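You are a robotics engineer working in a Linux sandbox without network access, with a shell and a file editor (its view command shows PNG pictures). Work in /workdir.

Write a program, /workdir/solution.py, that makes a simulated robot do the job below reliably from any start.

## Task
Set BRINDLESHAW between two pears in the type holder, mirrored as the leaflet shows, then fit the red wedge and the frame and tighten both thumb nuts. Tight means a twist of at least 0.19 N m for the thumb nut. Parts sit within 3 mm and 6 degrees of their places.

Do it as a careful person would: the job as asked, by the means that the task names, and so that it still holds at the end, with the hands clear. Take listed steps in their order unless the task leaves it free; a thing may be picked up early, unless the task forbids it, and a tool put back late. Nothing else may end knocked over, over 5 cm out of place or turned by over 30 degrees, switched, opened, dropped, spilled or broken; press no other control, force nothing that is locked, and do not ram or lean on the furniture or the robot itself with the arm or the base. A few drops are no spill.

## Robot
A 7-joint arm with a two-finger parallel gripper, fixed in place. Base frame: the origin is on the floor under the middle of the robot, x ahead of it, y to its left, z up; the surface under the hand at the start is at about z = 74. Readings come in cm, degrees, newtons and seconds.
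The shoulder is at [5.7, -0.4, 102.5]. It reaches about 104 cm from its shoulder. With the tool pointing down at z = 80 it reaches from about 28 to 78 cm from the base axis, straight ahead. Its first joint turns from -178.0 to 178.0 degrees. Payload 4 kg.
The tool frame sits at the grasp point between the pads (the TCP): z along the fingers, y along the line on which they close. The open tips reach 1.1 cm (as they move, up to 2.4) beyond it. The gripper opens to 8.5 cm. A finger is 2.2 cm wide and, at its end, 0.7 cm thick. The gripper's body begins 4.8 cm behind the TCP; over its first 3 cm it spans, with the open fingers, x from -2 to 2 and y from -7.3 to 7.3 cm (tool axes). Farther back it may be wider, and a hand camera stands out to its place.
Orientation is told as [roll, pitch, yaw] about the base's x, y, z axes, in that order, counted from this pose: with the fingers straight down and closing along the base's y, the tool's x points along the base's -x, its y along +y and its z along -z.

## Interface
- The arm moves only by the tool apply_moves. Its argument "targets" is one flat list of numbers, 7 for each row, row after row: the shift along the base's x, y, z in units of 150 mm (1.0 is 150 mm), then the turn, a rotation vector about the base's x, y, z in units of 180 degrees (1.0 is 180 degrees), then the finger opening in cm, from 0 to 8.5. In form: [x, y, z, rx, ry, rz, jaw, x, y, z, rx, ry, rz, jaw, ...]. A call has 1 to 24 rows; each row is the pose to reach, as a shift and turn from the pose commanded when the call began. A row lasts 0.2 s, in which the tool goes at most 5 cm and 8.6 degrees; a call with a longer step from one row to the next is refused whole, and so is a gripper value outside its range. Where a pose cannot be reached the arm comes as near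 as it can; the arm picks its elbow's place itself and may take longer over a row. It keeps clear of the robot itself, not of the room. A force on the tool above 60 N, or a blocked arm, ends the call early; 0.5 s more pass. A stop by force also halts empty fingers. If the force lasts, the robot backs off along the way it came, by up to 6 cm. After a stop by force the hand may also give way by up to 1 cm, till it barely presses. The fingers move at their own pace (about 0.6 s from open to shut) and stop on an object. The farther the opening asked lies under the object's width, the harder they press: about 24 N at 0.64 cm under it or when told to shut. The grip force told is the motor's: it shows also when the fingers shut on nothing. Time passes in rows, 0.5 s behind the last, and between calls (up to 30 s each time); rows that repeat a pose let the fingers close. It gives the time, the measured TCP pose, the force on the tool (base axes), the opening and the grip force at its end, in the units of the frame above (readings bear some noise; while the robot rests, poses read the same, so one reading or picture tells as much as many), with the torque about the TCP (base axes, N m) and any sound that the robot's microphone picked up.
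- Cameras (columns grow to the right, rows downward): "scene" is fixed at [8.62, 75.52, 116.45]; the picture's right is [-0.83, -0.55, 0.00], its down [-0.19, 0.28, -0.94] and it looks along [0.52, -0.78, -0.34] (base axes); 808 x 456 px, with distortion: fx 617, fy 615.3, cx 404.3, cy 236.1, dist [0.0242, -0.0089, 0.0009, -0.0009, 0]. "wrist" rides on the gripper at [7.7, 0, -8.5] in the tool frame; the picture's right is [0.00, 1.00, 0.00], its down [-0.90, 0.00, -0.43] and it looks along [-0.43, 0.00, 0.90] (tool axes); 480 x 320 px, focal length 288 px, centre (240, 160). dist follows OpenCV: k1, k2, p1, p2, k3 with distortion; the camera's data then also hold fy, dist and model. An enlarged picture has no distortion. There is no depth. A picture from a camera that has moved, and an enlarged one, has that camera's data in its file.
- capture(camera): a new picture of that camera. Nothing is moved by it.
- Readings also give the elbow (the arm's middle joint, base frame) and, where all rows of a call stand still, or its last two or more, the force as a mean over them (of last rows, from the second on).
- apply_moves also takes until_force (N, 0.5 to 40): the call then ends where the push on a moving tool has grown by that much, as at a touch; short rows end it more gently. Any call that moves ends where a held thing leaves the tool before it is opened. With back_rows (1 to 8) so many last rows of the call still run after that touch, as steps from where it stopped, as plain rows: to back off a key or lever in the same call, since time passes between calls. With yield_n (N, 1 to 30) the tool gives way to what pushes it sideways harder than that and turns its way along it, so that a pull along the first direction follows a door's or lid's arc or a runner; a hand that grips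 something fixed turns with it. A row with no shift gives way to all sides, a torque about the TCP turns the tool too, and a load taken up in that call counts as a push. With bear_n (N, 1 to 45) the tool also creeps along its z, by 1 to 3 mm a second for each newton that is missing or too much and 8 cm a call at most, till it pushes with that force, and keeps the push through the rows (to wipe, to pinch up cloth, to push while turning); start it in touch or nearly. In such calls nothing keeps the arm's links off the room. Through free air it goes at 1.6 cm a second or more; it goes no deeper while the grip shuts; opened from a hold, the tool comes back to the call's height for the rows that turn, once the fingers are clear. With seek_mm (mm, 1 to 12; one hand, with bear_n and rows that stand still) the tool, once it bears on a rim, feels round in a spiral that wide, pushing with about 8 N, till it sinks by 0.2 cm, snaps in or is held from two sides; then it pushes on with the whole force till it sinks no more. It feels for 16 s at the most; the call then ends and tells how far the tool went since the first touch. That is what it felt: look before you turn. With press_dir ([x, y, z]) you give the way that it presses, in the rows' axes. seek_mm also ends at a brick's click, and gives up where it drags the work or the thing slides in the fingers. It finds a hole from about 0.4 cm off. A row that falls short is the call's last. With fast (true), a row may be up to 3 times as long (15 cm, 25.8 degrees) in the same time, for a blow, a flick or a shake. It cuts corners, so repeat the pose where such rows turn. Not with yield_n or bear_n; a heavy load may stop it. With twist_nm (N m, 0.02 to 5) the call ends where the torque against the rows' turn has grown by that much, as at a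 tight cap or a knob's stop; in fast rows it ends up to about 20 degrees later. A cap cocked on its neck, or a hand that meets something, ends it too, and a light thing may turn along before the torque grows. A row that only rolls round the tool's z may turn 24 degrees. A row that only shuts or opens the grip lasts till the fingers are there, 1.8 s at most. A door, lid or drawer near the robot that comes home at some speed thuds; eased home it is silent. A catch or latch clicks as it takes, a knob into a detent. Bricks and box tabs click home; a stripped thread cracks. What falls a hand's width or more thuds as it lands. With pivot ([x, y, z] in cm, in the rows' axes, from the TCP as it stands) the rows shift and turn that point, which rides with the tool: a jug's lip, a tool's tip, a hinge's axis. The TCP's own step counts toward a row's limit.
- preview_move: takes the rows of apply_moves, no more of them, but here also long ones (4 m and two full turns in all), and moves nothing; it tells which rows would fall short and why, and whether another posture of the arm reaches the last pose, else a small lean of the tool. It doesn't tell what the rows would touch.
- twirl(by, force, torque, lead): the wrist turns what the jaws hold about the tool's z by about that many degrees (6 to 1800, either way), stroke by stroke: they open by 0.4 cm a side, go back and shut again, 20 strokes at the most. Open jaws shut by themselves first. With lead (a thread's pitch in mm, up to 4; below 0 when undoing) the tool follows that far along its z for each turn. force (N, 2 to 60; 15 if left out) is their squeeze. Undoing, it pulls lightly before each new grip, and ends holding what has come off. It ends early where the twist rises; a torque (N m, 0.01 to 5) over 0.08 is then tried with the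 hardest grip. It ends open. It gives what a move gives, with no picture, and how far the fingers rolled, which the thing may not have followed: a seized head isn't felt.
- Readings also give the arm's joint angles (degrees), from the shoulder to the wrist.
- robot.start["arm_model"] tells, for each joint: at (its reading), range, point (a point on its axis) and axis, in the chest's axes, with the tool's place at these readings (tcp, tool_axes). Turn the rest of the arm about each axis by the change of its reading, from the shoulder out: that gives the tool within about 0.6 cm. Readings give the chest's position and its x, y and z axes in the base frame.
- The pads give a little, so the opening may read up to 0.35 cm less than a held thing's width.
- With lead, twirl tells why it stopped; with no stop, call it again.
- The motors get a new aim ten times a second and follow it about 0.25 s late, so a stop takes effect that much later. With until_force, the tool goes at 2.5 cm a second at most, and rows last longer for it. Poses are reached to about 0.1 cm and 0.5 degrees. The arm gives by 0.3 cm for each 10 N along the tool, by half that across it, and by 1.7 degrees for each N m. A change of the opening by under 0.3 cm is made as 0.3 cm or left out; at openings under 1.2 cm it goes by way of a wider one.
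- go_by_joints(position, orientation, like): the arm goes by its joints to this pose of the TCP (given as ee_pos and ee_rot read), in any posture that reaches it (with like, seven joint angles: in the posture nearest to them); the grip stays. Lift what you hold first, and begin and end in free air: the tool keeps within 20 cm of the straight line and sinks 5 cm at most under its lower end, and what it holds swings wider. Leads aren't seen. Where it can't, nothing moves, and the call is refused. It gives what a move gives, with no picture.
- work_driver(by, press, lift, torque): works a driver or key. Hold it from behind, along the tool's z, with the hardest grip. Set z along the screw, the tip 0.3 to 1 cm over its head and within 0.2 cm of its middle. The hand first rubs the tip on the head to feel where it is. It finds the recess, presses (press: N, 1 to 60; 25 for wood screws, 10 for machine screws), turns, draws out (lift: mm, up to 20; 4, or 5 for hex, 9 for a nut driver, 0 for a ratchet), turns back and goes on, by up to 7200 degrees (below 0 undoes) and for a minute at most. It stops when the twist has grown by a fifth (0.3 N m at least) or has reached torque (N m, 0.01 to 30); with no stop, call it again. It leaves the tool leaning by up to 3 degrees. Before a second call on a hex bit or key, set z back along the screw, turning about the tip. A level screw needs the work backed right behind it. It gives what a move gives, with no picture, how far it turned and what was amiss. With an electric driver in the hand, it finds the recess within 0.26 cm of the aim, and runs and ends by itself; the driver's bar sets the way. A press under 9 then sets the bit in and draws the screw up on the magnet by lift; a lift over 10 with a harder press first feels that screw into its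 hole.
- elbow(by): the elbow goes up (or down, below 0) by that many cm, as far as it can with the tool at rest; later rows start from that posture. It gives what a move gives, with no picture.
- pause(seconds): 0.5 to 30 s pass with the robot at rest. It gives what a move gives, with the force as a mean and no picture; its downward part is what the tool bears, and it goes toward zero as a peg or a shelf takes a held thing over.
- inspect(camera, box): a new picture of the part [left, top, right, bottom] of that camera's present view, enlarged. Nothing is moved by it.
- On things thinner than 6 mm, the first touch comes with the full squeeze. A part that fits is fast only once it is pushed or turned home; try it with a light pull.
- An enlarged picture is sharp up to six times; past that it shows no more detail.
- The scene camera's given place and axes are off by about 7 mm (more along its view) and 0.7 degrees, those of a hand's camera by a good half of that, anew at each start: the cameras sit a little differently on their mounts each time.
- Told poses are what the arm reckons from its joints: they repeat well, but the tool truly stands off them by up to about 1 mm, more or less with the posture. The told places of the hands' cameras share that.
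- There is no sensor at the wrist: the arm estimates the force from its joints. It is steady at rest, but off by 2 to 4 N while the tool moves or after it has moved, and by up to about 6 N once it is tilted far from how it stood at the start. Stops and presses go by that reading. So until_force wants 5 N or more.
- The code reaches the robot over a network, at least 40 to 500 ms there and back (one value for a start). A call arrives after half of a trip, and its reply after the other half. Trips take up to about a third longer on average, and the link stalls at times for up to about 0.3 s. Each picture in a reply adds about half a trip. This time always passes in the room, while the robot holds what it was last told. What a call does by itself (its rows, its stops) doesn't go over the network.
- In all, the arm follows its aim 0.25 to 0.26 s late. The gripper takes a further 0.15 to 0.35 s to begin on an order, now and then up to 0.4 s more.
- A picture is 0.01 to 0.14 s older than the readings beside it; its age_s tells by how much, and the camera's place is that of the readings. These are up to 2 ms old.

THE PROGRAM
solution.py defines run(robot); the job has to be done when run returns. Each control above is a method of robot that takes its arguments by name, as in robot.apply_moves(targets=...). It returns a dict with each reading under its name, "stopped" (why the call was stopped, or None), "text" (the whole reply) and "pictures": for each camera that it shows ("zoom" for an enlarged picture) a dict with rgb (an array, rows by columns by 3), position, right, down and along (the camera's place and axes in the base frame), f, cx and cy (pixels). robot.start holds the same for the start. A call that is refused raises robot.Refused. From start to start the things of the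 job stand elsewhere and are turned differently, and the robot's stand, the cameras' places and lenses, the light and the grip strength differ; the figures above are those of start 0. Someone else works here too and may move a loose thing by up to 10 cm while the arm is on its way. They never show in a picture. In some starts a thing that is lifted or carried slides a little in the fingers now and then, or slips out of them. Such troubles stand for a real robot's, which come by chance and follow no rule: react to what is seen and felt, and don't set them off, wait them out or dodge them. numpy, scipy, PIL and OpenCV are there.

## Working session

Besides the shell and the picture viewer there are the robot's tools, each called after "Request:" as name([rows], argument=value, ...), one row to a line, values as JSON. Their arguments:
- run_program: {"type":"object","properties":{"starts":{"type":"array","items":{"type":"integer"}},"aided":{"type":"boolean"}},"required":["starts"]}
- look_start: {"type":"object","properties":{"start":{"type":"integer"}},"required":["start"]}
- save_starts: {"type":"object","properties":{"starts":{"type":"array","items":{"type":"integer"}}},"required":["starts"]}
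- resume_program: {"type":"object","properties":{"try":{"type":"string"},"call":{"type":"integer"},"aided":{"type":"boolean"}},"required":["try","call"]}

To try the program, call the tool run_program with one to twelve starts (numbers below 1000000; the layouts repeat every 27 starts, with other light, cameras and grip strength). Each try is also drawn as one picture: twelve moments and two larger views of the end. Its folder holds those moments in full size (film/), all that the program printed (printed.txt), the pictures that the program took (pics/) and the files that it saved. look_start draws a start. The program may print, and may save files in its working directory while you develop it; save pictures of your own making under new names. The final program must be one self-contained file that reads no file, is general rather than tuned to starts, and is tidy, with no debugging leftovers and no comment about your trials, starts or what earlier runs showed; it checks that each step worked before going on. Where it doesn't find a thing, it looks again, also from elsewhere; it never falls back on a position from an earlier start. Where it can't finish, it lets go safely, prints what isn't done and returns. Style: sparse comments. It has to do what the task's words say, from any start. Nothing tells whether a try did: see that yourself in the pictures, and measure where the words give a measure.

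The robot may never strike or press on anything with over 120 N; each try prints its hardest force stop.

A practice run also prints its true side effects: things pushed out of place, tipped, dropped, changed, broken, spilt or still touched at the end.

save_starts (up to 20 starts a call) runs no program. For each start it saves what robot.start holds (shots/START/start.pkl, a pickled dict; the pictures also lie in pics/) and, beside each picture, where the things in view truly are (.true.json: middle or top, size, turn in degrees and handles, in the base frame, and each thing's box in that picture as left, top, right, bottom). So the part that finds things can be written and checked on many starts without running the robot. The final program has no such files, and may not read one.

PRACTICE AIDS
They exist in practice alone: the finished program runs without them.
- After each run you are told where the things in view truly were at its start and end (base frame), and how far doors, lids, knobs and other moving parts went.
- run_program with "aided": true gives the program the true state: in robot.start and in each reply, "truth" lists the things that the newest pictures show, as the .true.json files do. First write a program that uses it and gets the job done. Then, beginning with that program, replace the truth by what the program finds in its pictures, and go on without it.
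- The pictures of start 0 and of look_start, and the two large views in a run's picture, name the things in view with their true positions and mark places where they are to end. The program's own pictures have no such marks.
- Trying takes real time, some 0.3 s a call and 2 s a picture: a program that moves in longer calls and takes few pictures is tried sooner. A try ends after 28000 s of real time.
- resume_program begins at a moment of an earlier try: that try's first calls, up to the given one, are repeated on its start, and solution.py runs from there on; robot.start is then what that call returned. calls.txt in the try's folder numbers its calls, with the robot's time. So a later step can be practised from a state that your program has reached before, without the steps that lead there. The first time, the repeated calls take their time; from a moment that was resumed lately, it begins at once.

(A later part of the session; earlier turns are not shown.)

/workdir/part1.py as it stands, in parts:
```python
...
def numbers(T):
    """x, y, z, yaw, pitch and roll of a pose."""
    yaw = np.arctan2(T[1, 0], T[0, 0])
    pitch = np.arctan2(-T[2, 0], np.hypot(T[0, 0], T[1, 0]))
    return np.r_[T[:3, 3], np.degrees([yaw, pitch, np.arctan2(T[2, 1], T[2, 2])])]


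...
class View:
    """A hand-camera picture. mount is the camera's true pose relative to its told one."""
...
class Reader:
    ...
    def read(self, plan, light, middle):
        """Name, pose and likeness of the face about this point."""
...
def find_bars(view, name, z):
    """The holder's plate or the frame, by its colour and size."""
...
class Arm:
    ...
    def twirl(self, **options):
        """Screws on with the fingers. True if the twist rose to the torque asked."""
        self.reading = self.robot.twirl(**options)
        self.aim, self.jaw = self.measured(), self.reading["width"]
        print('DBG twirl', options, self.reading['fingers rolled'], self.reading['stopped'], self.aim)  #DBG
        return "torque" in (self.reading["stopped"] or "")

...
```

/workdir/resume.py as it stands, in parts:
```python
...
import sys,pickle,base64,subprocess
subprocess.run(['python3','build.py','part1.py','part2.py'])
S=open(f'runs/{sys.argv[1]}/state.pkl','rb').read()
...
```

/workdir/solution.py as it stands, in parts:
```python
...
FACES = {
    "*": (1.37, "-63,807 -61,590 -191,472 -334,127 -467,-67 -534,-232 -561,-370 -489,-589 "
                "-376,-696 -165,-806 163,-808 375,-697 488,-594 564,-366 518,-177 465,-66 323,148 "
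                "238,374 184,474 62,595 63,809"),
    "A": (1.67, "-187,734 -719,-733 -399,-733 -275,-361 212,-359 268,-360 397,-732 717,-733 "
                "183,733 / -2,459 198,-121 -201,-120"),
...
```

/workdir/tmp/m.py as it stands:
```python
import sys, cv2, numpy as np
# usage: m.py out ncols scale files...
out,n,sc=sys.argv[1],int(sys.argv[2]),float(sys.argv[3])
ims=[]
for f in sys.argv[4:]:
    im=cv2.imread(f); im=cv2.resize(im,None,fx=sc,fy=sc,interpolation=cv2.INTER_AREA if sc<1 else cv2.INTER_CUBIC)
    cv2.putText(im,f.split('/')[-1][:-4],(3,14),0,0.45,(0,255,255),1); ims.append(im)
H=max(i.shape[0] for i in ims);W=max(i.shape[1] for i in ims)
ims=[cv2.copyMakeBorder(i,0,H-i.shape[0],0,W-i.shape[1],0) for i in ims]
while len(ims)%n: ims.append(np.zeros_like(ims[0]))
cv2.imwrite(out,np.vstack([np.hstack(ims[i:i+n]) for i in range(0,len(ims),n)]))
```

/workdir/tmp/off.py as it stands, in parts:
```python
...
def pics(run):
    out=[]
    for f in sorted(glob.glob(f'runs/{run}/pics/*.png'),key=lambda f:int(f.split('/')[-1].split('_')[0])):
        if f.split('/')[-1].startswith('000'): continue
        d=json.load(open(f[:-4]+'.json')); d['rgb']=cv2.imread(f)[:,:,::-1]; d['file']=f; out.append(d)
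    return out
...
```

Request:
run_program(starts=[1,2,3,4])

```text
start 1: the program ran to its end; ended at 1141 s after 406 calls; force stops 0; side effects: none; picture: runs/018_start1/film.png
truly, at the start (base frame, cm): pear ornament middle [55.2, 13.3, 75.6], turned 113.0 degrees; letter b type middle [61.8, 8.7, 75.6], turned 21.0 degrees; letter r type middle [54.0, -50.1, 75.6], turned -126.0 degrees; letter i type middle [49.6, 12.4, 75.6], turned -84.0 degrees; letter n type middle [52.6, -62.7, 75.6], turned 71.0 degrees; letter d type middle [50.5, 6.8, 75.6], turned -83.0 degrees; letter l type middle [50.9, -54.8, 75.6], turned 138.0 degrees; letter e type middle [55.7, -57.9, 75.6], turned -117.0 degrees; letter s type middle [56.2, 7.7, 75.6], turned -71.0 degrees; letter h type middle [59.8, 19.9, 75.6], turned -91.0 degrees; letter a type middle [48.6, 18.0, 75.6], turned -167.0 degrees; letter w type middle [54.2, 19.0, 75.6], turned -93.0 degrees; pear ornament middle [47.8, -59.6, 75.6], turned -119.0 degrees; locking wedge middle [46.1, -51.7, 75.4], turned -33.0 degrees; locking frame middle [63.0, -21.8, 75.7], turned -94.0 degrees; thumb nut middle [69.4, -8.1, 74.5], turned -103.0 degrees
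truly, at the end (base frame, cm): pear ornament middle [51.5, -29.7, 77.2], turned -90.0 degrees; letter b type middle [51.5, -28.3, 77.2], turned -90.0 degrees; letter r type middle [51.5, -26.7, 77.2], turned -90.0 degrees; letter i type middle [51.5, -25.4, 77.2], turned -90.0 degrees; letter n type middle [51.5, -24.2, 77.2], turned -90.0 degrees; letter d type middle [51.5, -22.7, 77.2], turned -90.0 degrees; letter l type middle [51.5, -21.2, 77.2], turned -90.0 degrees; letter e type middle [51.5, -19.8, 77.2], turned -90.0 degrees; letter s type middle [51.5, -18.3, 77.2], turned -90.0 degrees; letter h type middle [51.5, -16.8, 77.2], turned -90.0 degrees; letter a type middle [51.5, -15.2, 77.2], turned -90.0 degrees; letter w type middle [51.5, -13.3, 77.2], turned -90.0 degrees; pear ornament middle [51.5, -11.4, 77.2], turned -90.0 degrees; locking wedge middle [51.5, -10.2, 77.0], turned -90.0 degrees; locking frame middle [51.5, -20.1, 76.9], turned -90.0 degrees; thumb nut middle [51.5, -34.0, 77.7], turned 13.0 degrees
0.2, 'lead': 1.0} 900.0 None [ 51.53 -34.07  79.88 -54.     0.2    0.8 ]
DBG nut [-0.03 -0.05  0.15  0.   -0.05  0.25] 0.8
DBG twirl {'by': 1080, 'force': 15, 'torque': 0.2, 'lead': 1.0} 219.0 the twist at the wrist rose to the torque asked for [ 51.55 -34.    79.78 119.2   -0.1    0.5 ]
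DBG nut [ 0.03  0.01  0.03 -0.    0.21  0.2 ] 0.87
DBG twirl {'by': 120, 'force': 60, 'torque': 0.5} 120.0 None [ 51.56 -33.99  79.76  -0.4    0.    -0.2 ]
DBG twirl {'by': 90, 'force': 60, 'torque': 0.22} 22.0 the twist at the wrist rose to the torque asked for [ 51.6  -34.05  79.74 -23.9   -0.1   -0.1 ]
DBG examine nut [ 75.78 -34.63  74.01   0.    -0.     0.  ] 0.93
DBG gripped nut 2.56 40.2 False [ 75.3  -34.4   76.81 155.44  25.5    0.  ] [0.5, -0.2, 1.0]
DBG tight nut [-0.01  0.   -0.03 -0.    0.08 -0.03] 0.87
DBG held nut [-0.01  0.   -0.03 -0.    0.08 -0.03] 0.92
DBG examine nut [ 38.54 -20.04  73.98   0.    -0.     0.  ] 0.94
DBG gripped nut 2.56 40.4 True [ 38.54 -20.04  76.61 152.53   0.     0.  ] [0.9, -0.5, 0.2]
DBG tight nut [ 0.05  0.02 -0.05  0.    0.14  0.01] 0.88
DBG held nut [ 0.05  0.02 -0.05  0.    0.14  0.01] 0.93
DBG bring 1.4 True [ 0.02 -0.06  1.45 -0.34  0.05 -0.04] [1.1, -0.1, -1.1] [0.11, 0.18, 0.1]
DBG bring 0.2 False [ 0.1  -0.01  0.63 -0.34  0.    0.05] [1.1, 0.8, 0.5] [-0.06, 0.27, 0.16]
DBG bring 0.5131355204060714 True [ 0.02  0.09  0.57  0.36 -0.31  0.  ] [-2.3, 2.1, 2.6] [0.07, 0.48, 0.16]
DBG bring 0.4931355204060714 True [-0.04  0.09  0.56  0.36  0.09  0.1 ] [-2.1, 2.2, 1.9] [-0.17, 0.28, 0.09]
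DBG bring 0.4731355204060714 True [-0.05  0.05  0.53 -0.04  0.05 -0.04] [0.0, 2.0, 1.4] [0.23, 0.49, 0.18]
DBG nut [-0.01 -0.03  0.58 -0.    0.11  0.33] 0.89
DBG twirl {'by': 1080, 'force': 15, 'torque': 0.2, 'lead': 1.0} 830.0 None [ 51.49  -5.92  80.11 -36.9    0.1    0.  ]
DBG nut [-0.06 -0.03  0.36 -0.   -0.15  0.42] 0.85
DBG twirl {'by': 1080, 'force': 15, 'torque': 0.2, 'lead': 1.0} 900.0 None [ 51.48  -5.97  79.85 -37.5    0.1    0.5 ]
DBG nut [-0.03 -0.03  0.11 -0.   -0.23  0.34] 0.87
DBG twirl {'by': 1080, 'force': 15, 'torque': 0.2, 'lead': 1.0} 219.0 the twist at the wrist rose to the torque asked for [ 51.48  -5.91  79.89 140.7    0.     0.5 ]
DBG nut [-0.   -0.    0.01 -0.    0.02 -0.15] 0.71
DBG twirl {'by': 120, 'force': 60, 'torque': 0.5} 120.0 None [51.49 -5.98 79.73 20.9  -0.1   0.1 ]
DBG twirl {'by': 90, 'force': 60, 'torque': 0.22} 21.0 the twist at the wrist rose to the torque asked for [51.51 -5.97 79.73 -5.6   0.    0.  ]

start 2: the program ran to its end; ended at 33 s after 36 calls; force stops 0; side effects: none; picture: runs/018_start2/film.png
truly, at the start (base frame, cm): pear ornament middle [59.0, 25.0, 75.6], turned 78.0 degrees; letter b type middle [61.7, 17.4, 75.6], turned -14.0 degrees; letter r type middle [48.3, -34.0, 75.6], turned -105.0 degrees; letter i type middle [53.8, 27.4, 75.6], turned -120.0 degrees; letter n type middle [51.3, -46.4, 75.6], turned 91.0 degrees; letter d type middle [51.4, 22.2, 75.6], turned -118.0 degrees; letter l type middle [47.0, -39.6, 75.6], turned 159.0 degrees; letter e type middle [52.6, -40.8, 75.6], turned -97.0 degrees; letter s type middle [56.5, 19.8, 75.6], turned -106.0 degrees; letter h type middle [66.6, 27.7, 75.6], turned -126.0 degrees; letter a type middle [56.3, 32.5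, 75.6], turned 158.0 degrees; letter w type middle [61.4, 30.1, 75.6], turned -128.0 degrees; pear ornament middle [45.8, -45.2, 75.6], turned -99.0 degrees; locking wedge middle [41.5, -38.3, 75.4], turned -13.0 degrees; locking frame middle [61.1, -8.1, 75.7], turned -92.0 degrees; thumb nut middle [69.7, 0.2, 74.5], turned -44.0 degrees
truly, at the end (base frame, cm): pear ornament middle [59.0, 25.0, 75.6], turned 78.0 degrees; letter b type middle [61.7, 17.4, 75.6], turned -14.0 degrees; letter r type middle [48.3, -34.0, 75.6], turned -105.0 degrees; letter i type middle [53.8, 27.4, 75.6], turned -120.0 degrees; letter n type middle [51.3, -46.4, 75.6], turned 91.0 degrees; letter d type middle [51.4, 22.2, 75.6], turned -118.0 degrees; letter l type middle [47.0, -39.6, 75.6], turned 159.0 degrees; letter e type middle [52.6, -40.8, 75.6], turned -97.0 degrees; letter s type middle [56.5, 19.8, 75.6], turned -106.0 degrees; letter h type middle [66.6, 27.7, 75.6], turned -126.0 degrees; letter a type middle [56.3, 32.5, 75.6], turned 158.0 degrees; letter w type middle [61.4, 30.1, 75.6], turned -128.0 degrees; pear ornament middle [45.8, -45.2, 75.6], turned -99.0 degrees; locking wedge middle [41.5, -38.3, 75.4], turned -13.0 degrees; locking frame middle [61.1, -8.1, 75.7], turned -92.0 degrees; thumb nut middle [69.7, 0.2, 74.5], turned -44.0 degrees
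Not finished: a move ended early: out of reach

start 3: the program ran to its end; ended at 1268 s after 464 calls; force stops 0; side effects: none; picture: runs/018_start3/film.png
truly, at the start (base frame, cm): pear ornament middle [61.8, 25.1, 75.6], turned 99.0 degrees; letter b type middle [67.1, 19.1, 75.6], turned 7.0 degrees; letter r type middle [58.2, -38.8, 75.6], turned -97.0 degrees; letter i type middle [56.1, 25.5, 75.6], turned -98.0 degrees; letter n type middle [62.9, -50.7, 75.6], turned 99.0 degrees; letter d type middle [55.7, 19.8, 75.6], turned -96.0 degrees; letter l type middle [57.7, -44.5, 75.6], turned 167.0 degrees; letter e type middle [63.4, -45.0, 75.6], turned -89.0 degrees; letter s type middle [61.4, 19.4, 75.6], turned -84.0 degrees; letter h type middle [67.9, 30.4, 75.6], turned -105.0 degrees; letter a type middle [56.5, 31.2, 75.6], turned 180.0 degrees; letter w type middle [62.2, 30.8, 75.6], turned -107.0 degrees; pear ornament middle [57.3, -50.2, 75.6], turned -91.0 degrees; locking wedge middle [52.0, -44.0, 75.4], turned -5.0 degrees; locking frame middle [67.6, -11.6, 75.7], turned -94.0 degrees; thumb nut middle [78.0, -3.6, 74.5], turned -153.0 degrees
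truly, at the end (base frame, cm): pear ornament middle [56.5, -1.4, 77.2], turned -90.0 degrees; letter b type middle [56.5, -18.3, 77.2], turned -90.0 degrees; letter r type middle [56.5, -16.7, 77.2], turned -90.0 degrees; letter i type middle [56.5, -15.4, 77.2], turned -90.0 degrees; letter n type middle [56.5, -14.2, 77.2], turned -90.0 degrees; letter d type middle [56.5, -12.7, 77.2], turned -90.0 degrees; letter l type middle [56.5, -11.2, 77.2], turned -90.0 degrees; letter e type middle [56.5, -9.8, 77.2], turned -90.0 degrees; letter s type middle [56.5, -8.4, 77.2], turned -90.0 degrees; letter h type middle [56.5, -6.8, 77.2], turned -90.0 degrees; letter a type middle [56.5, -5.2, 77.2], turned -90.0 degrees; letter w type middle [56.5, -3.3, 77.2], turned -90.0 degrees; pear ornament middle [56.5, -19.8, 77.2], turned -90.0 degrees; locking wedge middle [56.5, -0.1, 77.0], turned -90.0 degrees; locking frame middle [56.6, -10.0, 76.9], turned -90.0 degrees; thumb nut middle [56.5, 4.0, 77.7], turned -57.0 degrees
-43.6    0.3    0.4 ]
DBG nut [-0.   -0.01  0.11 -0.    0.12  0.04] 0.85
DBG twirl {'by': 1080, 'force': 15, 'torque': 0.2, 'lead': 1.0} 244.0 the twist at the wrist rose to the torque asked for [ 56.47 -24.11  79.86 119.8    0.4    0.6 ]
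DBG nut [ 0.02  0.01  0.05  0.   -0.    0.01] 0.85
DBG twirl {'by': 120, 'force': 60, 'torque': 0.5} 120.0 None [ 56.42 -24.07  79.85  -0.    -0.3    0.  ]
DBG twirl {'by': 90, 'force': 60, 'torque': 0.22} 21.0 the twist at the wrist rose to the torque asked for [ 56.4  -24.06  79.87 -24.4   -0.2    0.1 ]
DBG examine nut [77.96 -3.72 74.04  0.   -0.    0.  ] 0.97
DBG gripped nut 2.52 26.0 False [ 77.43  -3.69  76.84 177.27  25.5    0.  ] [0.2, 1.3, 0.5]
DBG tight nut [-0.06 -0.02  0.02  0.    0.05 -0.02] 0.81
DBG held nut [-0.06 -0.02  0.02  0.    0.05 -0.02] 0.86
DBG examine nut [ 43.57 -10.02  74.05   0.    -0.     0.  ] 0.92
DBG gripped nut 2.48 22.2 True [ 43.57 -10.02  76.68 167.05   0.     0.  ] [-0.8, 0.5, 0.4]
DBG tight nut [ 0.02 -0.02  0.    0.    0.24  0.05] 0.83
DBG held nut [ 0.02 -0.02  0.    0.    0.24  0.05] 0.88
DBG bring 1.4 True [ 0.    0.    1.41 -0.02  0.12  0.12] [0.1, 1.5, -1.2] [-0.15, 0.01, 0.04]
DBG bring 0.2 False [-0.02 -0.03  0.66 -0.02  0.14  0.02] [0.7, 0.0, 0.8] [0.17, 0.04, 0.13]
DBG bring 0.5416207057352455 True [ 0.02 -0.06  0.64 -0.22 -0.46 -0.01] [2.0, 1.2, 2.6] [0.03, 0.0, 0.09]
DBG bring 0.5216207057352454 True [ 0.05 -0.04  0.61 -0.22 -0.32 -0.19] [0.8, -1.5, 1.0] [0.2, 0.01, -0.08]
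DBG bring 0.5016207057352455 True [ 0.06 -0.01  0.54  0.18 -0.37  0.01] [-1.0, -1.3, 4.5] [0.26, -0.24, 0.11]
DBG nut [-0.    0.01  0.59  0.   -0.1   0.06] 0.88
DBG twirl {'by': 1080, 'force': 15, 'torque': 0.2, 'lead': 1.0} 820.0 None [ 56.47   3.94  80.26 -16.2    0.7    0.3 ]
DBG nut [-0.03 -0.02  0.33 -0.    0.04  0.06] 0.85
DBG twirl {'by': 1080, 'force': 15, 'torque': 0.2, 'lead': 1.0} 720.0 None [ 56.49   3.94  79.91 -16.2    0.3    0.3 ]
DBG nut [-0.02 -0.02  0.15  0.    0.15  0.16] 0.83
DBG twirl {'by': 1080, 'force': 15, 'torque': 0.2, 'lead': 1.0} 398.0 the twist at the wrist rose to the torque asked for [ 56.42   3.95  79.81 160.4   -0.4    0.2 ]
DBG nut [ 0.01  0.03  0.03  0.   -0.25 -0.24] 0.82
DBG twirl {'by': 120, 'force': 60, 'torque': 0.5} 41.0 the twist at the wrist rose to the torque asked for [ 56.44   3.93  79.76 155.4   -0.1   -0.1 ]
DBG twirl {'by': 90, 'force': 60, 'torque': 0.22} 0.0 the twist at the wrist rose to the torque asked for [ 56.43   3.95  79.76 157.    -0.2    0.2 ]

start 4: the program ran to its end; ended at 157 s after 143 calls; force stops 0; side effects: none; picture: runs/018_start4/film.png
truly, at the start (base frame, cm): pear ornament middle [58.3, 34.1, 75.6], turned 137.0 degrees; letter b type middle [66.2, 32.6, 75.6], turned 45.0 degrees; letter r type middle [56.2, -29.2, 75.6], turned -130.0 degrees; letter i type middle [53.5, 30.9, 75.6], turned -60.0 degrees; letter n type middle [53.9, -41.7, 75.6], turned 67.0 degrees; letter d type middle [56.7, 26.2, 75.6], turned -58.0 degrees; letter l type middle [52.8, -33.7, 75.6], turned 134.0 degrees; letter e type middle [57.3, -37.2, 75.6], turned -121.0 degrees; letter s type middle [61.5, 29.4, 75.6], turned -46.0 degrees; letter h type middle [59.8, 42.1,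 75.6], turned -67.0 degrees; letter a type middle [50.3, 35.7, 75.6], turned -142.0 degrees; letter w type middle [55.1, 38.9, 75.6], turned -69.0 degrees; pear ornament middle [49.3, -38.3, 75.6], turned -123.0 degrees; locking wedge middle [48.2, -30.3, 75.4], turned -37.0 degrees; locking frame middle [68.9, 1.0, 75.7], turned -91.0 degrees; thumb nut middle [76.4, 18.8, 74.5], turned -169.0 degrees
truly, at the end (base frame, cm): pear ornament middle [56.5, -9.8, 77.2], turned -90.0 degrees; letter b type middle [56.5, -8.3, 77.2], turned -90.0 degrees; letter r type middle [56.2, -29.2, 75.6], turned -130.0 degrees; letter i type middle [53.5, 30.9, 75.6], turned -60.0 degrees; letter n type middle [53.9, -41.7, 75.6], turned 67.0 degrees; letter d type middle [56.7, 26.2, 75.6], turned -58.0 degrees; letter l type middle [52.8, -33.7, 75.6], turned 134.0 degrees; letter e type middle [57.3, -37.2, 75.6], turned -121.0 degrees; letter s type middle [61.5, 29.4, 75.6], turned -46.0 degrees; letter h type middle [59.8, 42.1, 75.6], turned -67.0 degrees; letter a type middle [50.3, 35.7, 75.6], turned -142.0 degrees; letter w type middle [55.1, 38.9, 75.6], turned -69.0 degrees; pear ornament middle [49.3, -38.3, 75.6], turned -123.0 degrees; locking wedge middle [48.2, -30.3, 75.4], turned -37.0 degrees; locking frame middle [68.9, 1.0, 75.7], turned -91.0 degrees; thumb nut middle [76.4, 18.8, 74.5], turned -169.0 degrees
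DBG holder [ 56.54   0.02  76.58 -90.02  -0.     0.  ] [-0.31 -0.3  -0.11 -0.31  0.02  0.4 ] horizon [200. 200.  53.  53.  53.  54. 200.  88.  87.  87. 200.  82.  83.  85. 200. 200. 200. 200. 200. 200.]
DBG seen wedge(48,-30) frame(69,1) frame(57,0) nut(79,-8) D(57,26) I(54,31) nut(76,19) S(62,29) B(66,33) A(50,36) *(58,34) I(51,36) O(63,37) W(55,39) H(60,42)
DBG examine * [ 58.27  34.23  74.34 137.14  -0.     0.  ] 0.99
DBG gripped * 2.01 45.0 True [ 58.63  33.89  77.6  137.14   0.     0.  ] [-2.6, 0.2, 1.8]
DBG tight * [-0.03  0.02  0.01 -0.14 -0.26  0.02] 0.92
DBG held * [-0.03  0.02  0.01 -0.14 -0.26  0.02] 0.97
DBG bring 2.8 True [ 0.02 -0.03  2.81  0.18 -0.16  0.02] [0.3, -0.9, -0.5] [-0.01, 0.07, -0.01]
DBG bring 1.0 True [ 0.03  0.02  0.98  0.18 -0.06  0.02] [-0.3, -1.0, 0.6] [0.06, -0.16, 0.0]
DBG bring 0.15 True [-0.02 -0.01  0.14  0.18 -0.06  0.02] [-0.2, -0.4, 2.0] [0.01, -0.04, 0.04]
DBG bring 0.15 True [-0.02  0.03  0.13  0.18 -0.06  0.02] [-0.5, -0.7, 0.0] [0.03, -0.07, 0.05]
DBG bring -0.35 False [-0.    0.03 -0.06  0.18 -0.06  0.02] [-1.0, -0.1, 1.6] [0.03, -0.13, 0.02]
DBG set * [-0.05 -0.    0.02  0.07 -0.26  0.03] 0.97
DBG examine B [66.2  32.67 74.36 45.1  -0.    0.  ] 0.99
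DBG gripped B 2.01 44.8 True [ 65.92  32.39  77.62 225.1    0.     0.  ] [-0.6, -0.9, 0.2]
DBG tight B [-0.13  0.02  0.03 -0.09  0.12 -0.08] 0.95
DBG held B [-0.13  0.02  0.03 -0.09  0.12 -0.08] 1.0
DBG bring 2.8 True [-0.01  0.01  2.82 -0.17 -0.18  0.02] [-1.6, -0.7, 0.0] [0.1, -0.25, -0.03]
DBG bring 1.0 True [-0.   -0.03  1.02 -0.17 -0.08  0.02] [-0.6, -0.5, 0.8] [0.02, -0.13, 0.05]
DBG bring 0.15 True [-0.01 -0.02  0.15 -0.17 -0.18  0.02] [-0.4, -0.9, 0.3] [0.09, -0.08, 0.15]
DBG bring 0.15 True [-0.01 -0.03  0.17 -0.17 -0.08  0.02] [-0.2, 0.6, -0.9] [-0.07, -0.07, 0.1]
DBG bring -0.35 False [-0.01 -0.   -0.01 -0.17 -0.08  0.02] [0.3, 1.2, 1.0] [-0.23, -0.01, -0.01]
DBG set B [0.06 0.   0.01 0.01 0.05 0.28] 0.86
Not finished: R was not found
```

```bash
cd /workdir; cat > build.py <<'E'
import sys,re
final='--final' in sys.argv
s=''.join(open(f).read() for f in ('part1.py','part2.py')).replace('#FACES#\n',open('faces.txt').read())
if final:
    s=''.join(l for l in s.splitlines(True) if not l.rstrip().endswith('#DBG'))
else:
    s=s.replace("print('DBG ","dbg('")
    s+='''

def dbg(*a):
    with open('log.txt','a') as f: print(*a,file=f)
'''
open('solution.py','w').write(s)
E
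grep -hE "Trying|lost|failed|blocked" runs/018_start[13]/printed.txt | cut -c1-200; grep -h "held" runs/018_start[13]/printed.txt | awk '{print}' | cut -c1-80; tail -4 runs/018_start2/calls.txt; ls runs/018_start4/pics/*.png | sed -n 3,23p | xargs python3 tmp/m.py tmp/a.png 6 0.55
```

```text
DBG frame blocked
DBG held * [ 0.04  0.01 -0.02 -0.01 -0.36  0.03] 1.05
DBG held B [ 0.05 -0.05 -0.03  0.02 -0.25  0.04] 1.01
DBG held R [ 0.11  0.03 -0.12 -0.03 -0.3  -0.04] 1.05
DBG held I [ 0.06 -0.    0.   -0.16 -0.39  0.02] 1.05
DBG held N [-0.07  0.04  0.04 -0.26 -0.11 -0.21] 1.05
DBG held N [-0.   -0.02 -0.01  0.26 -0.42 -0.01] 1.05
DBG held D [ 0.07 -0.05 -0.01 -0.33 -0.3   0.08] 1.05
DBG held L [ 0.1   0.02 -0.05 -0.34 -0.36  0.01] 1.05
DBG held E [ 0.08  0.04 -0.03  0.13  0.15  0.41] 1.04
DBG held E [-0.    0.05 -0.03 -0.33 -0.27 -0.  ] 1.05
DBG held S [ 0.02  0.01 -0.   -0.12 -0.3   0.08] 1.05
DBG held H [ 0.03 -0.04 -0.06 -0.17 -0.56  0.06] 1.05
DBG held A [ 0.02 -0.03 -0.04 -0.12 -0.25  0.02] 1.05
DBG held W [-0.    0.01 -0.08 -0.21 -0.33  0.07] 1.05
DBG held * [ 0.05 -0.08 -0.01 -0.14  0.07 -0.08] 1.05
DBG held * [ 0.05 -0.03 -0.03  0.06 -0.5  -0.03] 1.05
DBG held wedge [-0.06 -0.05 -0.14 -0.39  0.94  0.26] 0.8
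DBG held frame [ 0.01 -0.09 -0.04 -0.17 -0.32  0.04] 0.9
DBG held nut [0.08 0.04 0.07 0.   0.26 0.11] 0.91
DBG held nut [-0.01  0.   -0.03 -0.    0.08 -0.03] 0.92
DBG held nut [ 0.05  0.02 -0.05  0.    0.14  0.01] 0.93
DBG held * [ 0.02 -0.05 -0.03 -0.12 -0.24  0.03] 1.04
DBG held B [-0.05 -0.07 -0.05  0.04  0.16  0.03] 1.0
DBG held R [ 0.1  -0.07 -0.15  0.12 -0.28  0.09] 1.05
DBG held I [ 0.11  0.01 -0.09  0.2  -1.02 -0.03] 1.04
DBG held N [ 0.01 -0.02 -0.02 -0.17 -0.14  0.02] 1.05
DBG held N [-0.04 -0.1  -0.05  0.09  0.04 -0.02] 1.03
DBG held D [ 0.01 -0.05 -0.08 -0.29 -0.2   0.04] 1.04
DBG held L [ 0.09 -0.04 -0.19 -0.04 -0.56 -0.06] 1.04
DBG held E [-0.02  0.04 -0.06 -0.19 -0.01  0.04] 1.05
DBG held E [ 0.05 -0.06 -0.03 -0.04 -0.29  0.01] 1.03
DBG held S [ 0.07 -0.06 -0.04  0.02 -0.29  0.06] 1.05
DBG held H [-0.1  -0.07  0.07 -0.12  0.03 -0.02] 1.02
DBG held A [-0.03  0.01 -0.01 -0.52 -0.15  0.03] 1.05
DBG held W [ 0.09 -0.03 -0.1   0.01 -0.02 -0.03] 1.05
DBG held * [-0.01 -0.04 -0.02  0.08 -0.3   0.03] 1.05
DBG held wedge [ 0.11 -0.03 -0.05 -0.32  0.    0.23] 0.74
DBG held frame [-0.02 -0.08  0.06 -0.18 -0.27  0.08] 0.9
DBG held nut [ 0.    0.02 -0.01  0.    0.1  -0.02] 0.9
DBG held nut [ 0.12  0.03  0.04 -0.    0.29  0.07] 0.9
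DBG held nut [-0.06 -0.02  0.02  0.    0.05 -0.02] 0.86
DBG held nut [ 0.02 -0.02  0.    0.    0.24  0.05] 0.88
33 28.1 s inspect
34 29.8 s apply_moves
35 31.1 s apply_moves
36 33.2 s apply_moves
```

View /workdir/tmp/a.png

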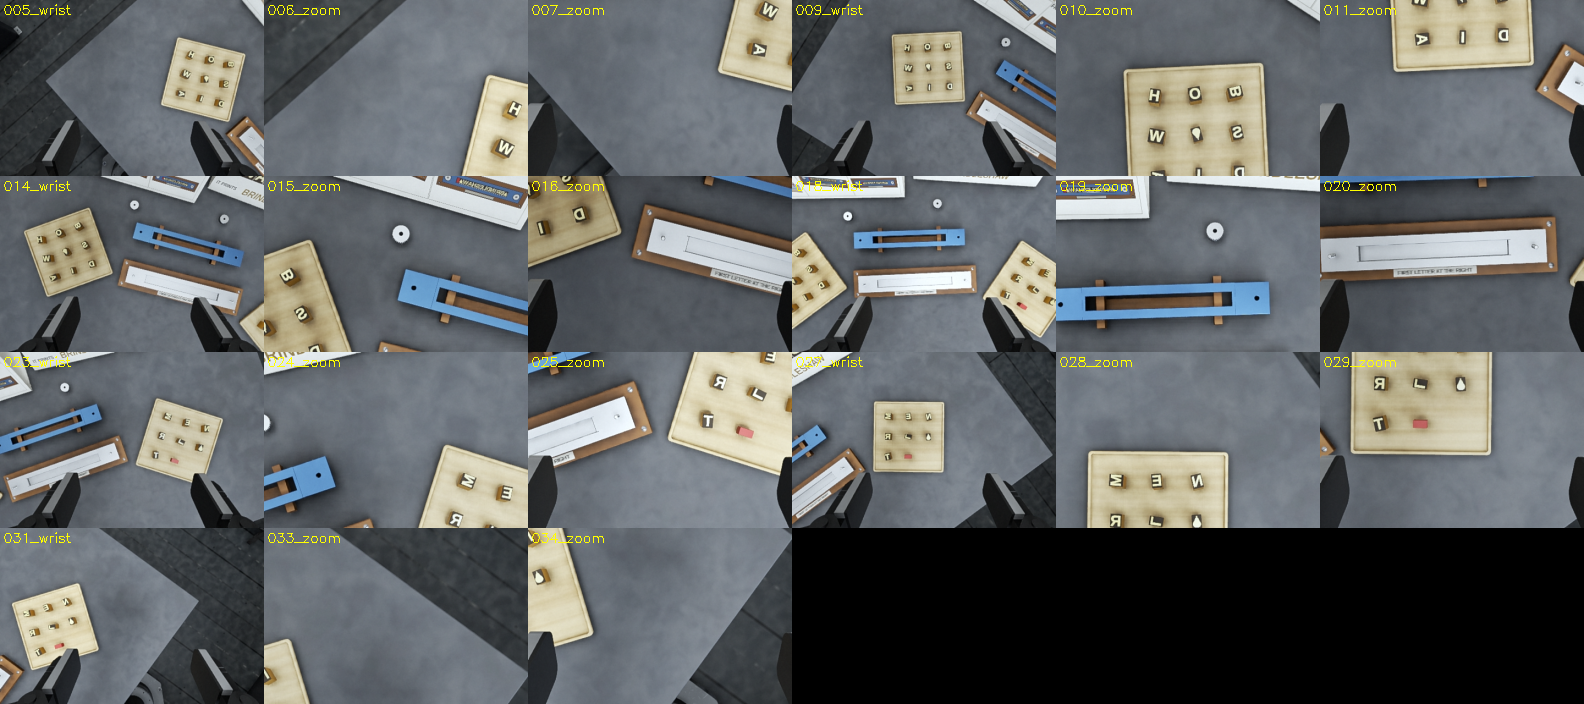

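```bash
cd /workdir && grep -B8 -A3 "frame blocked" runs/018_start[13]/printed.txt | cut -c1-220; cat > tmp/t.py <<'E'
from off import *
P=pics('018_start2'); print(len(P))
for p in P[::3]:
    v=View(p,np.eye(4))
    print(p['file'][-14:],v.told[:3,3],[(numbers(T),round(q,2)) for n,T,q in find_bars(v,'holder',76.6)])
E
python3 tmp/t.py; cat runs/018_start2/calls.txt | tail -9
```

```text
runs/018_start1/printed.txt-solution.py:489: RuntimeWarning: invalid value encountered in sqrt
runs/018_start1/printed.txt-  return np.sqrt(5.7 ** 2 - (opening / 2 - 0.6) ** 2) - 3.28
runs/018_start1/printed.txt-DBG examine frame [ 63.01 -21.73  75.43 -93.99  -0.     0.  ] 0.97
runs/018_start1/printed.txt-DBG gripped frame 4.6 40.4 True [ 63.25 -18.24  77.69 266.01   0.     0.  ] [1.6, 0.5, 1.3]
runs/018_start1/printed.txt-DBG tight frame [ 0.01 -0.09 -0.04 -0.17 -0.32  0.04] 0.85
runs/018_start1/printed.txt-DBG held frame [ 0.01 -0.09 -0.04 -0.17 -0.32  0.04] 0.9
runs/018_start1/printed.txt-DBG bring 1.9 True [ 0.03 -0.01  1.86  0.13  0.08 -0.16] [0.2, -0.6, -1.5] [0.21, 0.21, 0.01]
runs/018_start1/printed.txt-DBG bring -0.4 False [ 0.08  0.05  1.57  0.03 -0.42 -0.16] [0.6, 0.1, 1.0] [-0.05, 0.34, 0.0]
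runs/018_start1/printed.txt:DBG frame blocked
runs/018_start1/printed.txt-DBG examine nut [69.44 -8.14 73.96  0.   -0.    0.  ] 0.95
runs/018_start1/printed.txt-DBG gripped nut 2.48 40.3 True [ 69.44  -8.14  76.59 113.31   0.     0.  ] [-0.2, 0.5, 1.2]
runs/018_start1/printed.txt-DBG tight nut [0.08 0.04 0.07 0.   0.26 0.11] 0.86
22
/005_wrist.png [ 40.77  45.34 120.98] []
/009_wrist.png [ 52.23  31.39 121.05] []
/014_wrist.png [ 59.19  14.72 121.  ] []
/018_wrist.png [ 60.94  -3.21 121.  ] [(array([ 81.07, -26.68,  78.71,  96.01,  -0.  ,   0.  ]), np.float64(0.95))]
/022_wrist.png [ 57.26 -20.87 120.98] []
/027_wrist.png [ 48.71 -36.7  120.97] []
/031_wrist.png [ 35.83 -49.33 120.94] []
s/037_zoom.png [71.97 -6.8  94.95] []
28 21.1 s capture
29 21.3 s inspect
30 21.4 s inspect
31 26.7 s apply_moves
32 28.1 s apply_moves
33 28.1 s inspect
34 29.8 s apply_moves
35 31.1 s apply_moves
36 33.2 s apply_moves
```

View /workdir/runs/018_start2/film.png

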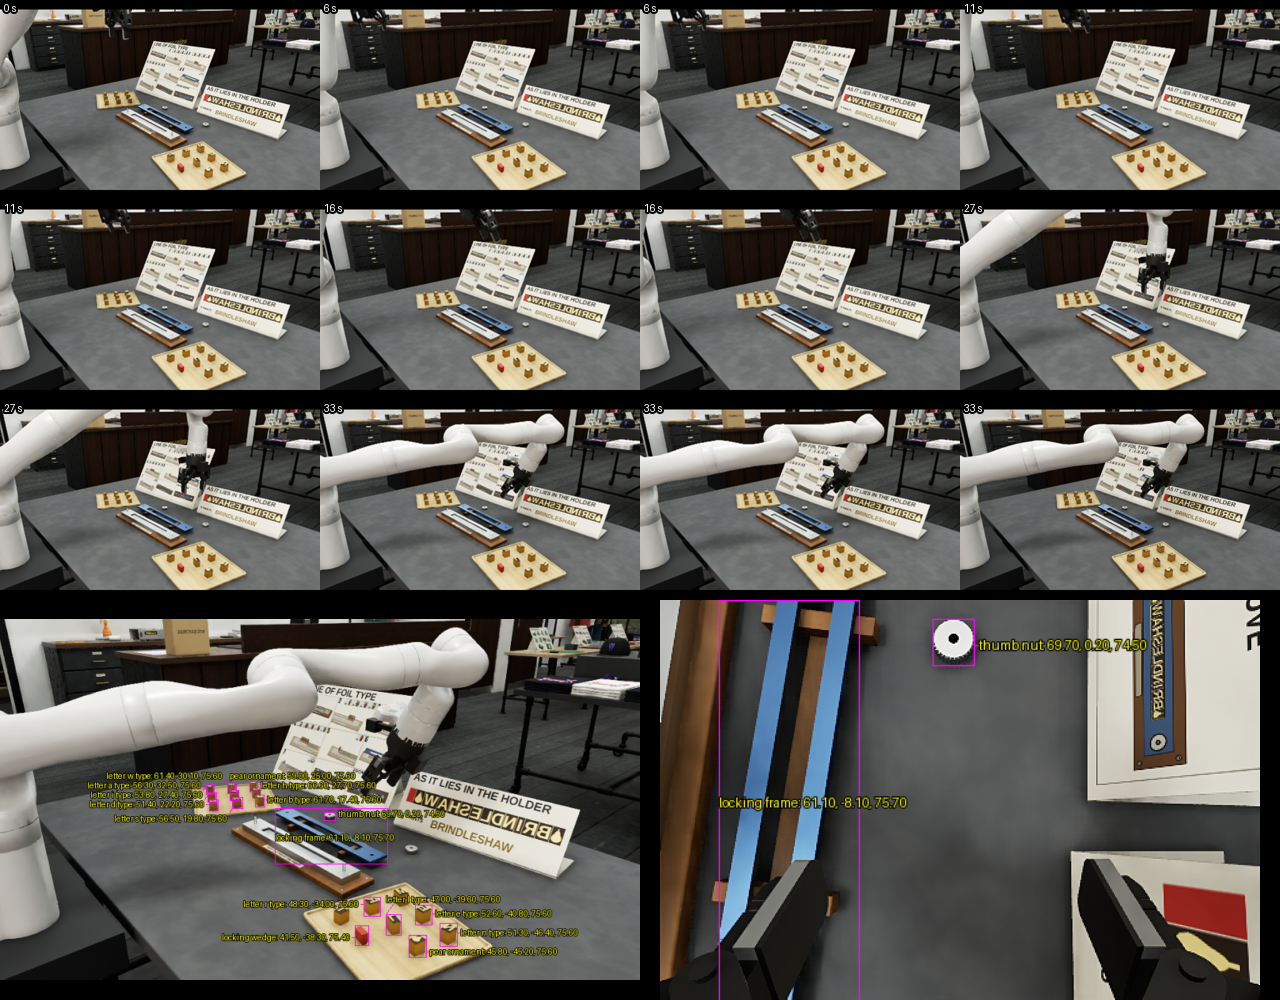

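```bash
cd /workdir && grep -hE "examine wedge|set wedge|holder" runs/018_start[13]/printed.txt | cut -c1-220; grep -h "DBG set" runs/018_start[13]/printed.txt | cut -c1-80; cat > tmp/t.py <<'E'
from off import *
ims=[]
for run in ['008_start1','008_start3','008_start7','008_start9','008_start12','008_start24','018_start2','018_start4','012_start0']:
    P=[p for p in pics(run)[:21]]
    wide=[View(p,np.eye(4)) for p in P if p['f']<400]
    tint=np.median([np.median(v.rgb[40:200].reshape(-1,3)/v.rgb[40:200].reshape(-1,3).sum(1,keepdims=True).clip(1),0) for v in wide],0)*3
    print(run,tint)
    v=wide[3]; ims.append(np.clip(v.rgb/tint,0,255)[:,:,::-1].astype(np.uint8))
cv2.imwrite('tmp/a.png',np.vstack([np.hstack(ims[i:i+3]) for i in (0,3,6)]))
E
python3 tmp/t.py
```

```text
DBG holder [ 51.53 -20.02  76.55 -90.    -0.     0.  ] [-0.07  0.15 -0.35  0.13  0.11 -0.58] horizon [200. 200. 200. 200. 200. 200.  86.  86.  75.  75.  75.  75.  76.  78.  81. 200.  63.  62.  61.  60.]
DBG examine wedge [ 46.25 -51.81  74.59 146.67  -0.     0.  ] 0.98
DBG set wedge [ 0.13 -0.01  0.08  0.34 -3.27 -0.13] 0.54
DBG holder [ 56.42 -10.03  76.61 -90.06  -0.     0.  ] [ 0.41 -0.02 -0.77  0.09  0.22  0.29] horizon [200. 200. 200. 200. 200. 200. 200. 200. 200. 200.  82.  80.  81.  83.  85.  88. 200. 200.  62.  61.]
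DBG examine wedge [ 51.93 -44.06  74.4  174.61  -0.     0.  ] 1.0
DBG set wedge [-0.14 -0.01  0.06  0.69  2.1  -0.25] 0.56
DBG set * [-0.03  0.01  0.03  0.05 -0.18 -0.03] 0.95
DBG set B [-0.01  0.05  0.04 -0.01 -0.58  0.18] 0.86
DBG set R [ 0.02 -0.01  0.07 -0.22 -0.12  0.12] 0.96
DBG set I [-0.08  0.02  0.02 -0.25 -0.25 -0.1 ] 0.99
DBG set N [-0.02  0.01  0.05 -0.16 -0.16  0.21] 0.95
DBG set D [-0.04  0.05  0.07  0.25 -0.15 -0.03] 0.93
DBG set L [ 0.    0.01  0.01  0.19 -0.14  0.05] 0.98
DBG set E [-0.02 -0.02  0.04  0.24 -0.17  0.18] 0.92
DBG set S [ 0.01  0.03  0.03  0.12 -0.15  0.02] 0.94
DBG set H [-0.02  0.04  0.04 -0.11 -0.21 -0.14] 0.95
DBG set A [-0.    0.02  0.05  0.3   0.02 -0.03] 0.87
DBG set W [ 0.01 -0.02  0.06  0.44 -0.21  0.14] 0.99
DBG set * [-0.03  0.03  0.05 -0.14 -0.18 -0.15] 0.95
DBG set wedge [ 0.13 -0.01  0.08  0.34 -3.27 -0.13] 0.54
DBG set * [ 0.01  0.03  0.02 -0.33  0.09 -0.1 ] 0.95
DBG set B [ 0.03  0.03  0.02 -0.36 -0.49  0.08] 0.87
DBG set R [-0.03  0.03  0.05 -0.04  0.04  0.07] 0.98
DBG set I [ 0.01 -0.02  0.04 -0.24 -0.2   0.05] 0.89
DBG set N [-0.06  0.02  0.    0.01 -0.05  0.03] 1.0
DBG set D [-0.03  0.02  0.04  0.69  0.01 -0.12] 0.96
DBG set L [ 0.03  0.02  0.01 -0.11 -0.01 -0.12] 0.96
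DBG set E [-0.09  0.01  0.03 -0.17  0.03 -0.07] 1.0
DBG set S [-0.03  0.03  0.01  0.06 -0.06 -0.05] 0.93
DBG set H [-0.02  0.01  0.05  0.03 -0.11 -0.14] 1.0
DBG set A [-0.01 -0.01  0.03  0.22  0.   -0.08] 0.99
DBG set W [-0.02  0.03  0.03 -0.12 -0.07  0.  ] 1.0
DBG set * [ 0.01  0.    0.05  0.24 -0.09 -0.04] 0.86
DBG set wedge [-0.14 -0.01  0.06  0.69  2.1  -0.25] 0.56
008_start1 [1.01 1.03 0.96]
008_start3 [1.   0.99 1.01]
008_start7 [1.04 0.99 0.96]
008_start9 [0.98 0.99 1.03]
008_start12 [1.   1.01 0.99]
008_start24 [0.97 1.   1.03]
018_start2 [0.99 1.01 1.  ]
018_start4 [0.94 1.   1.06]
012_start0 [1.04 1.01 0.96]
```

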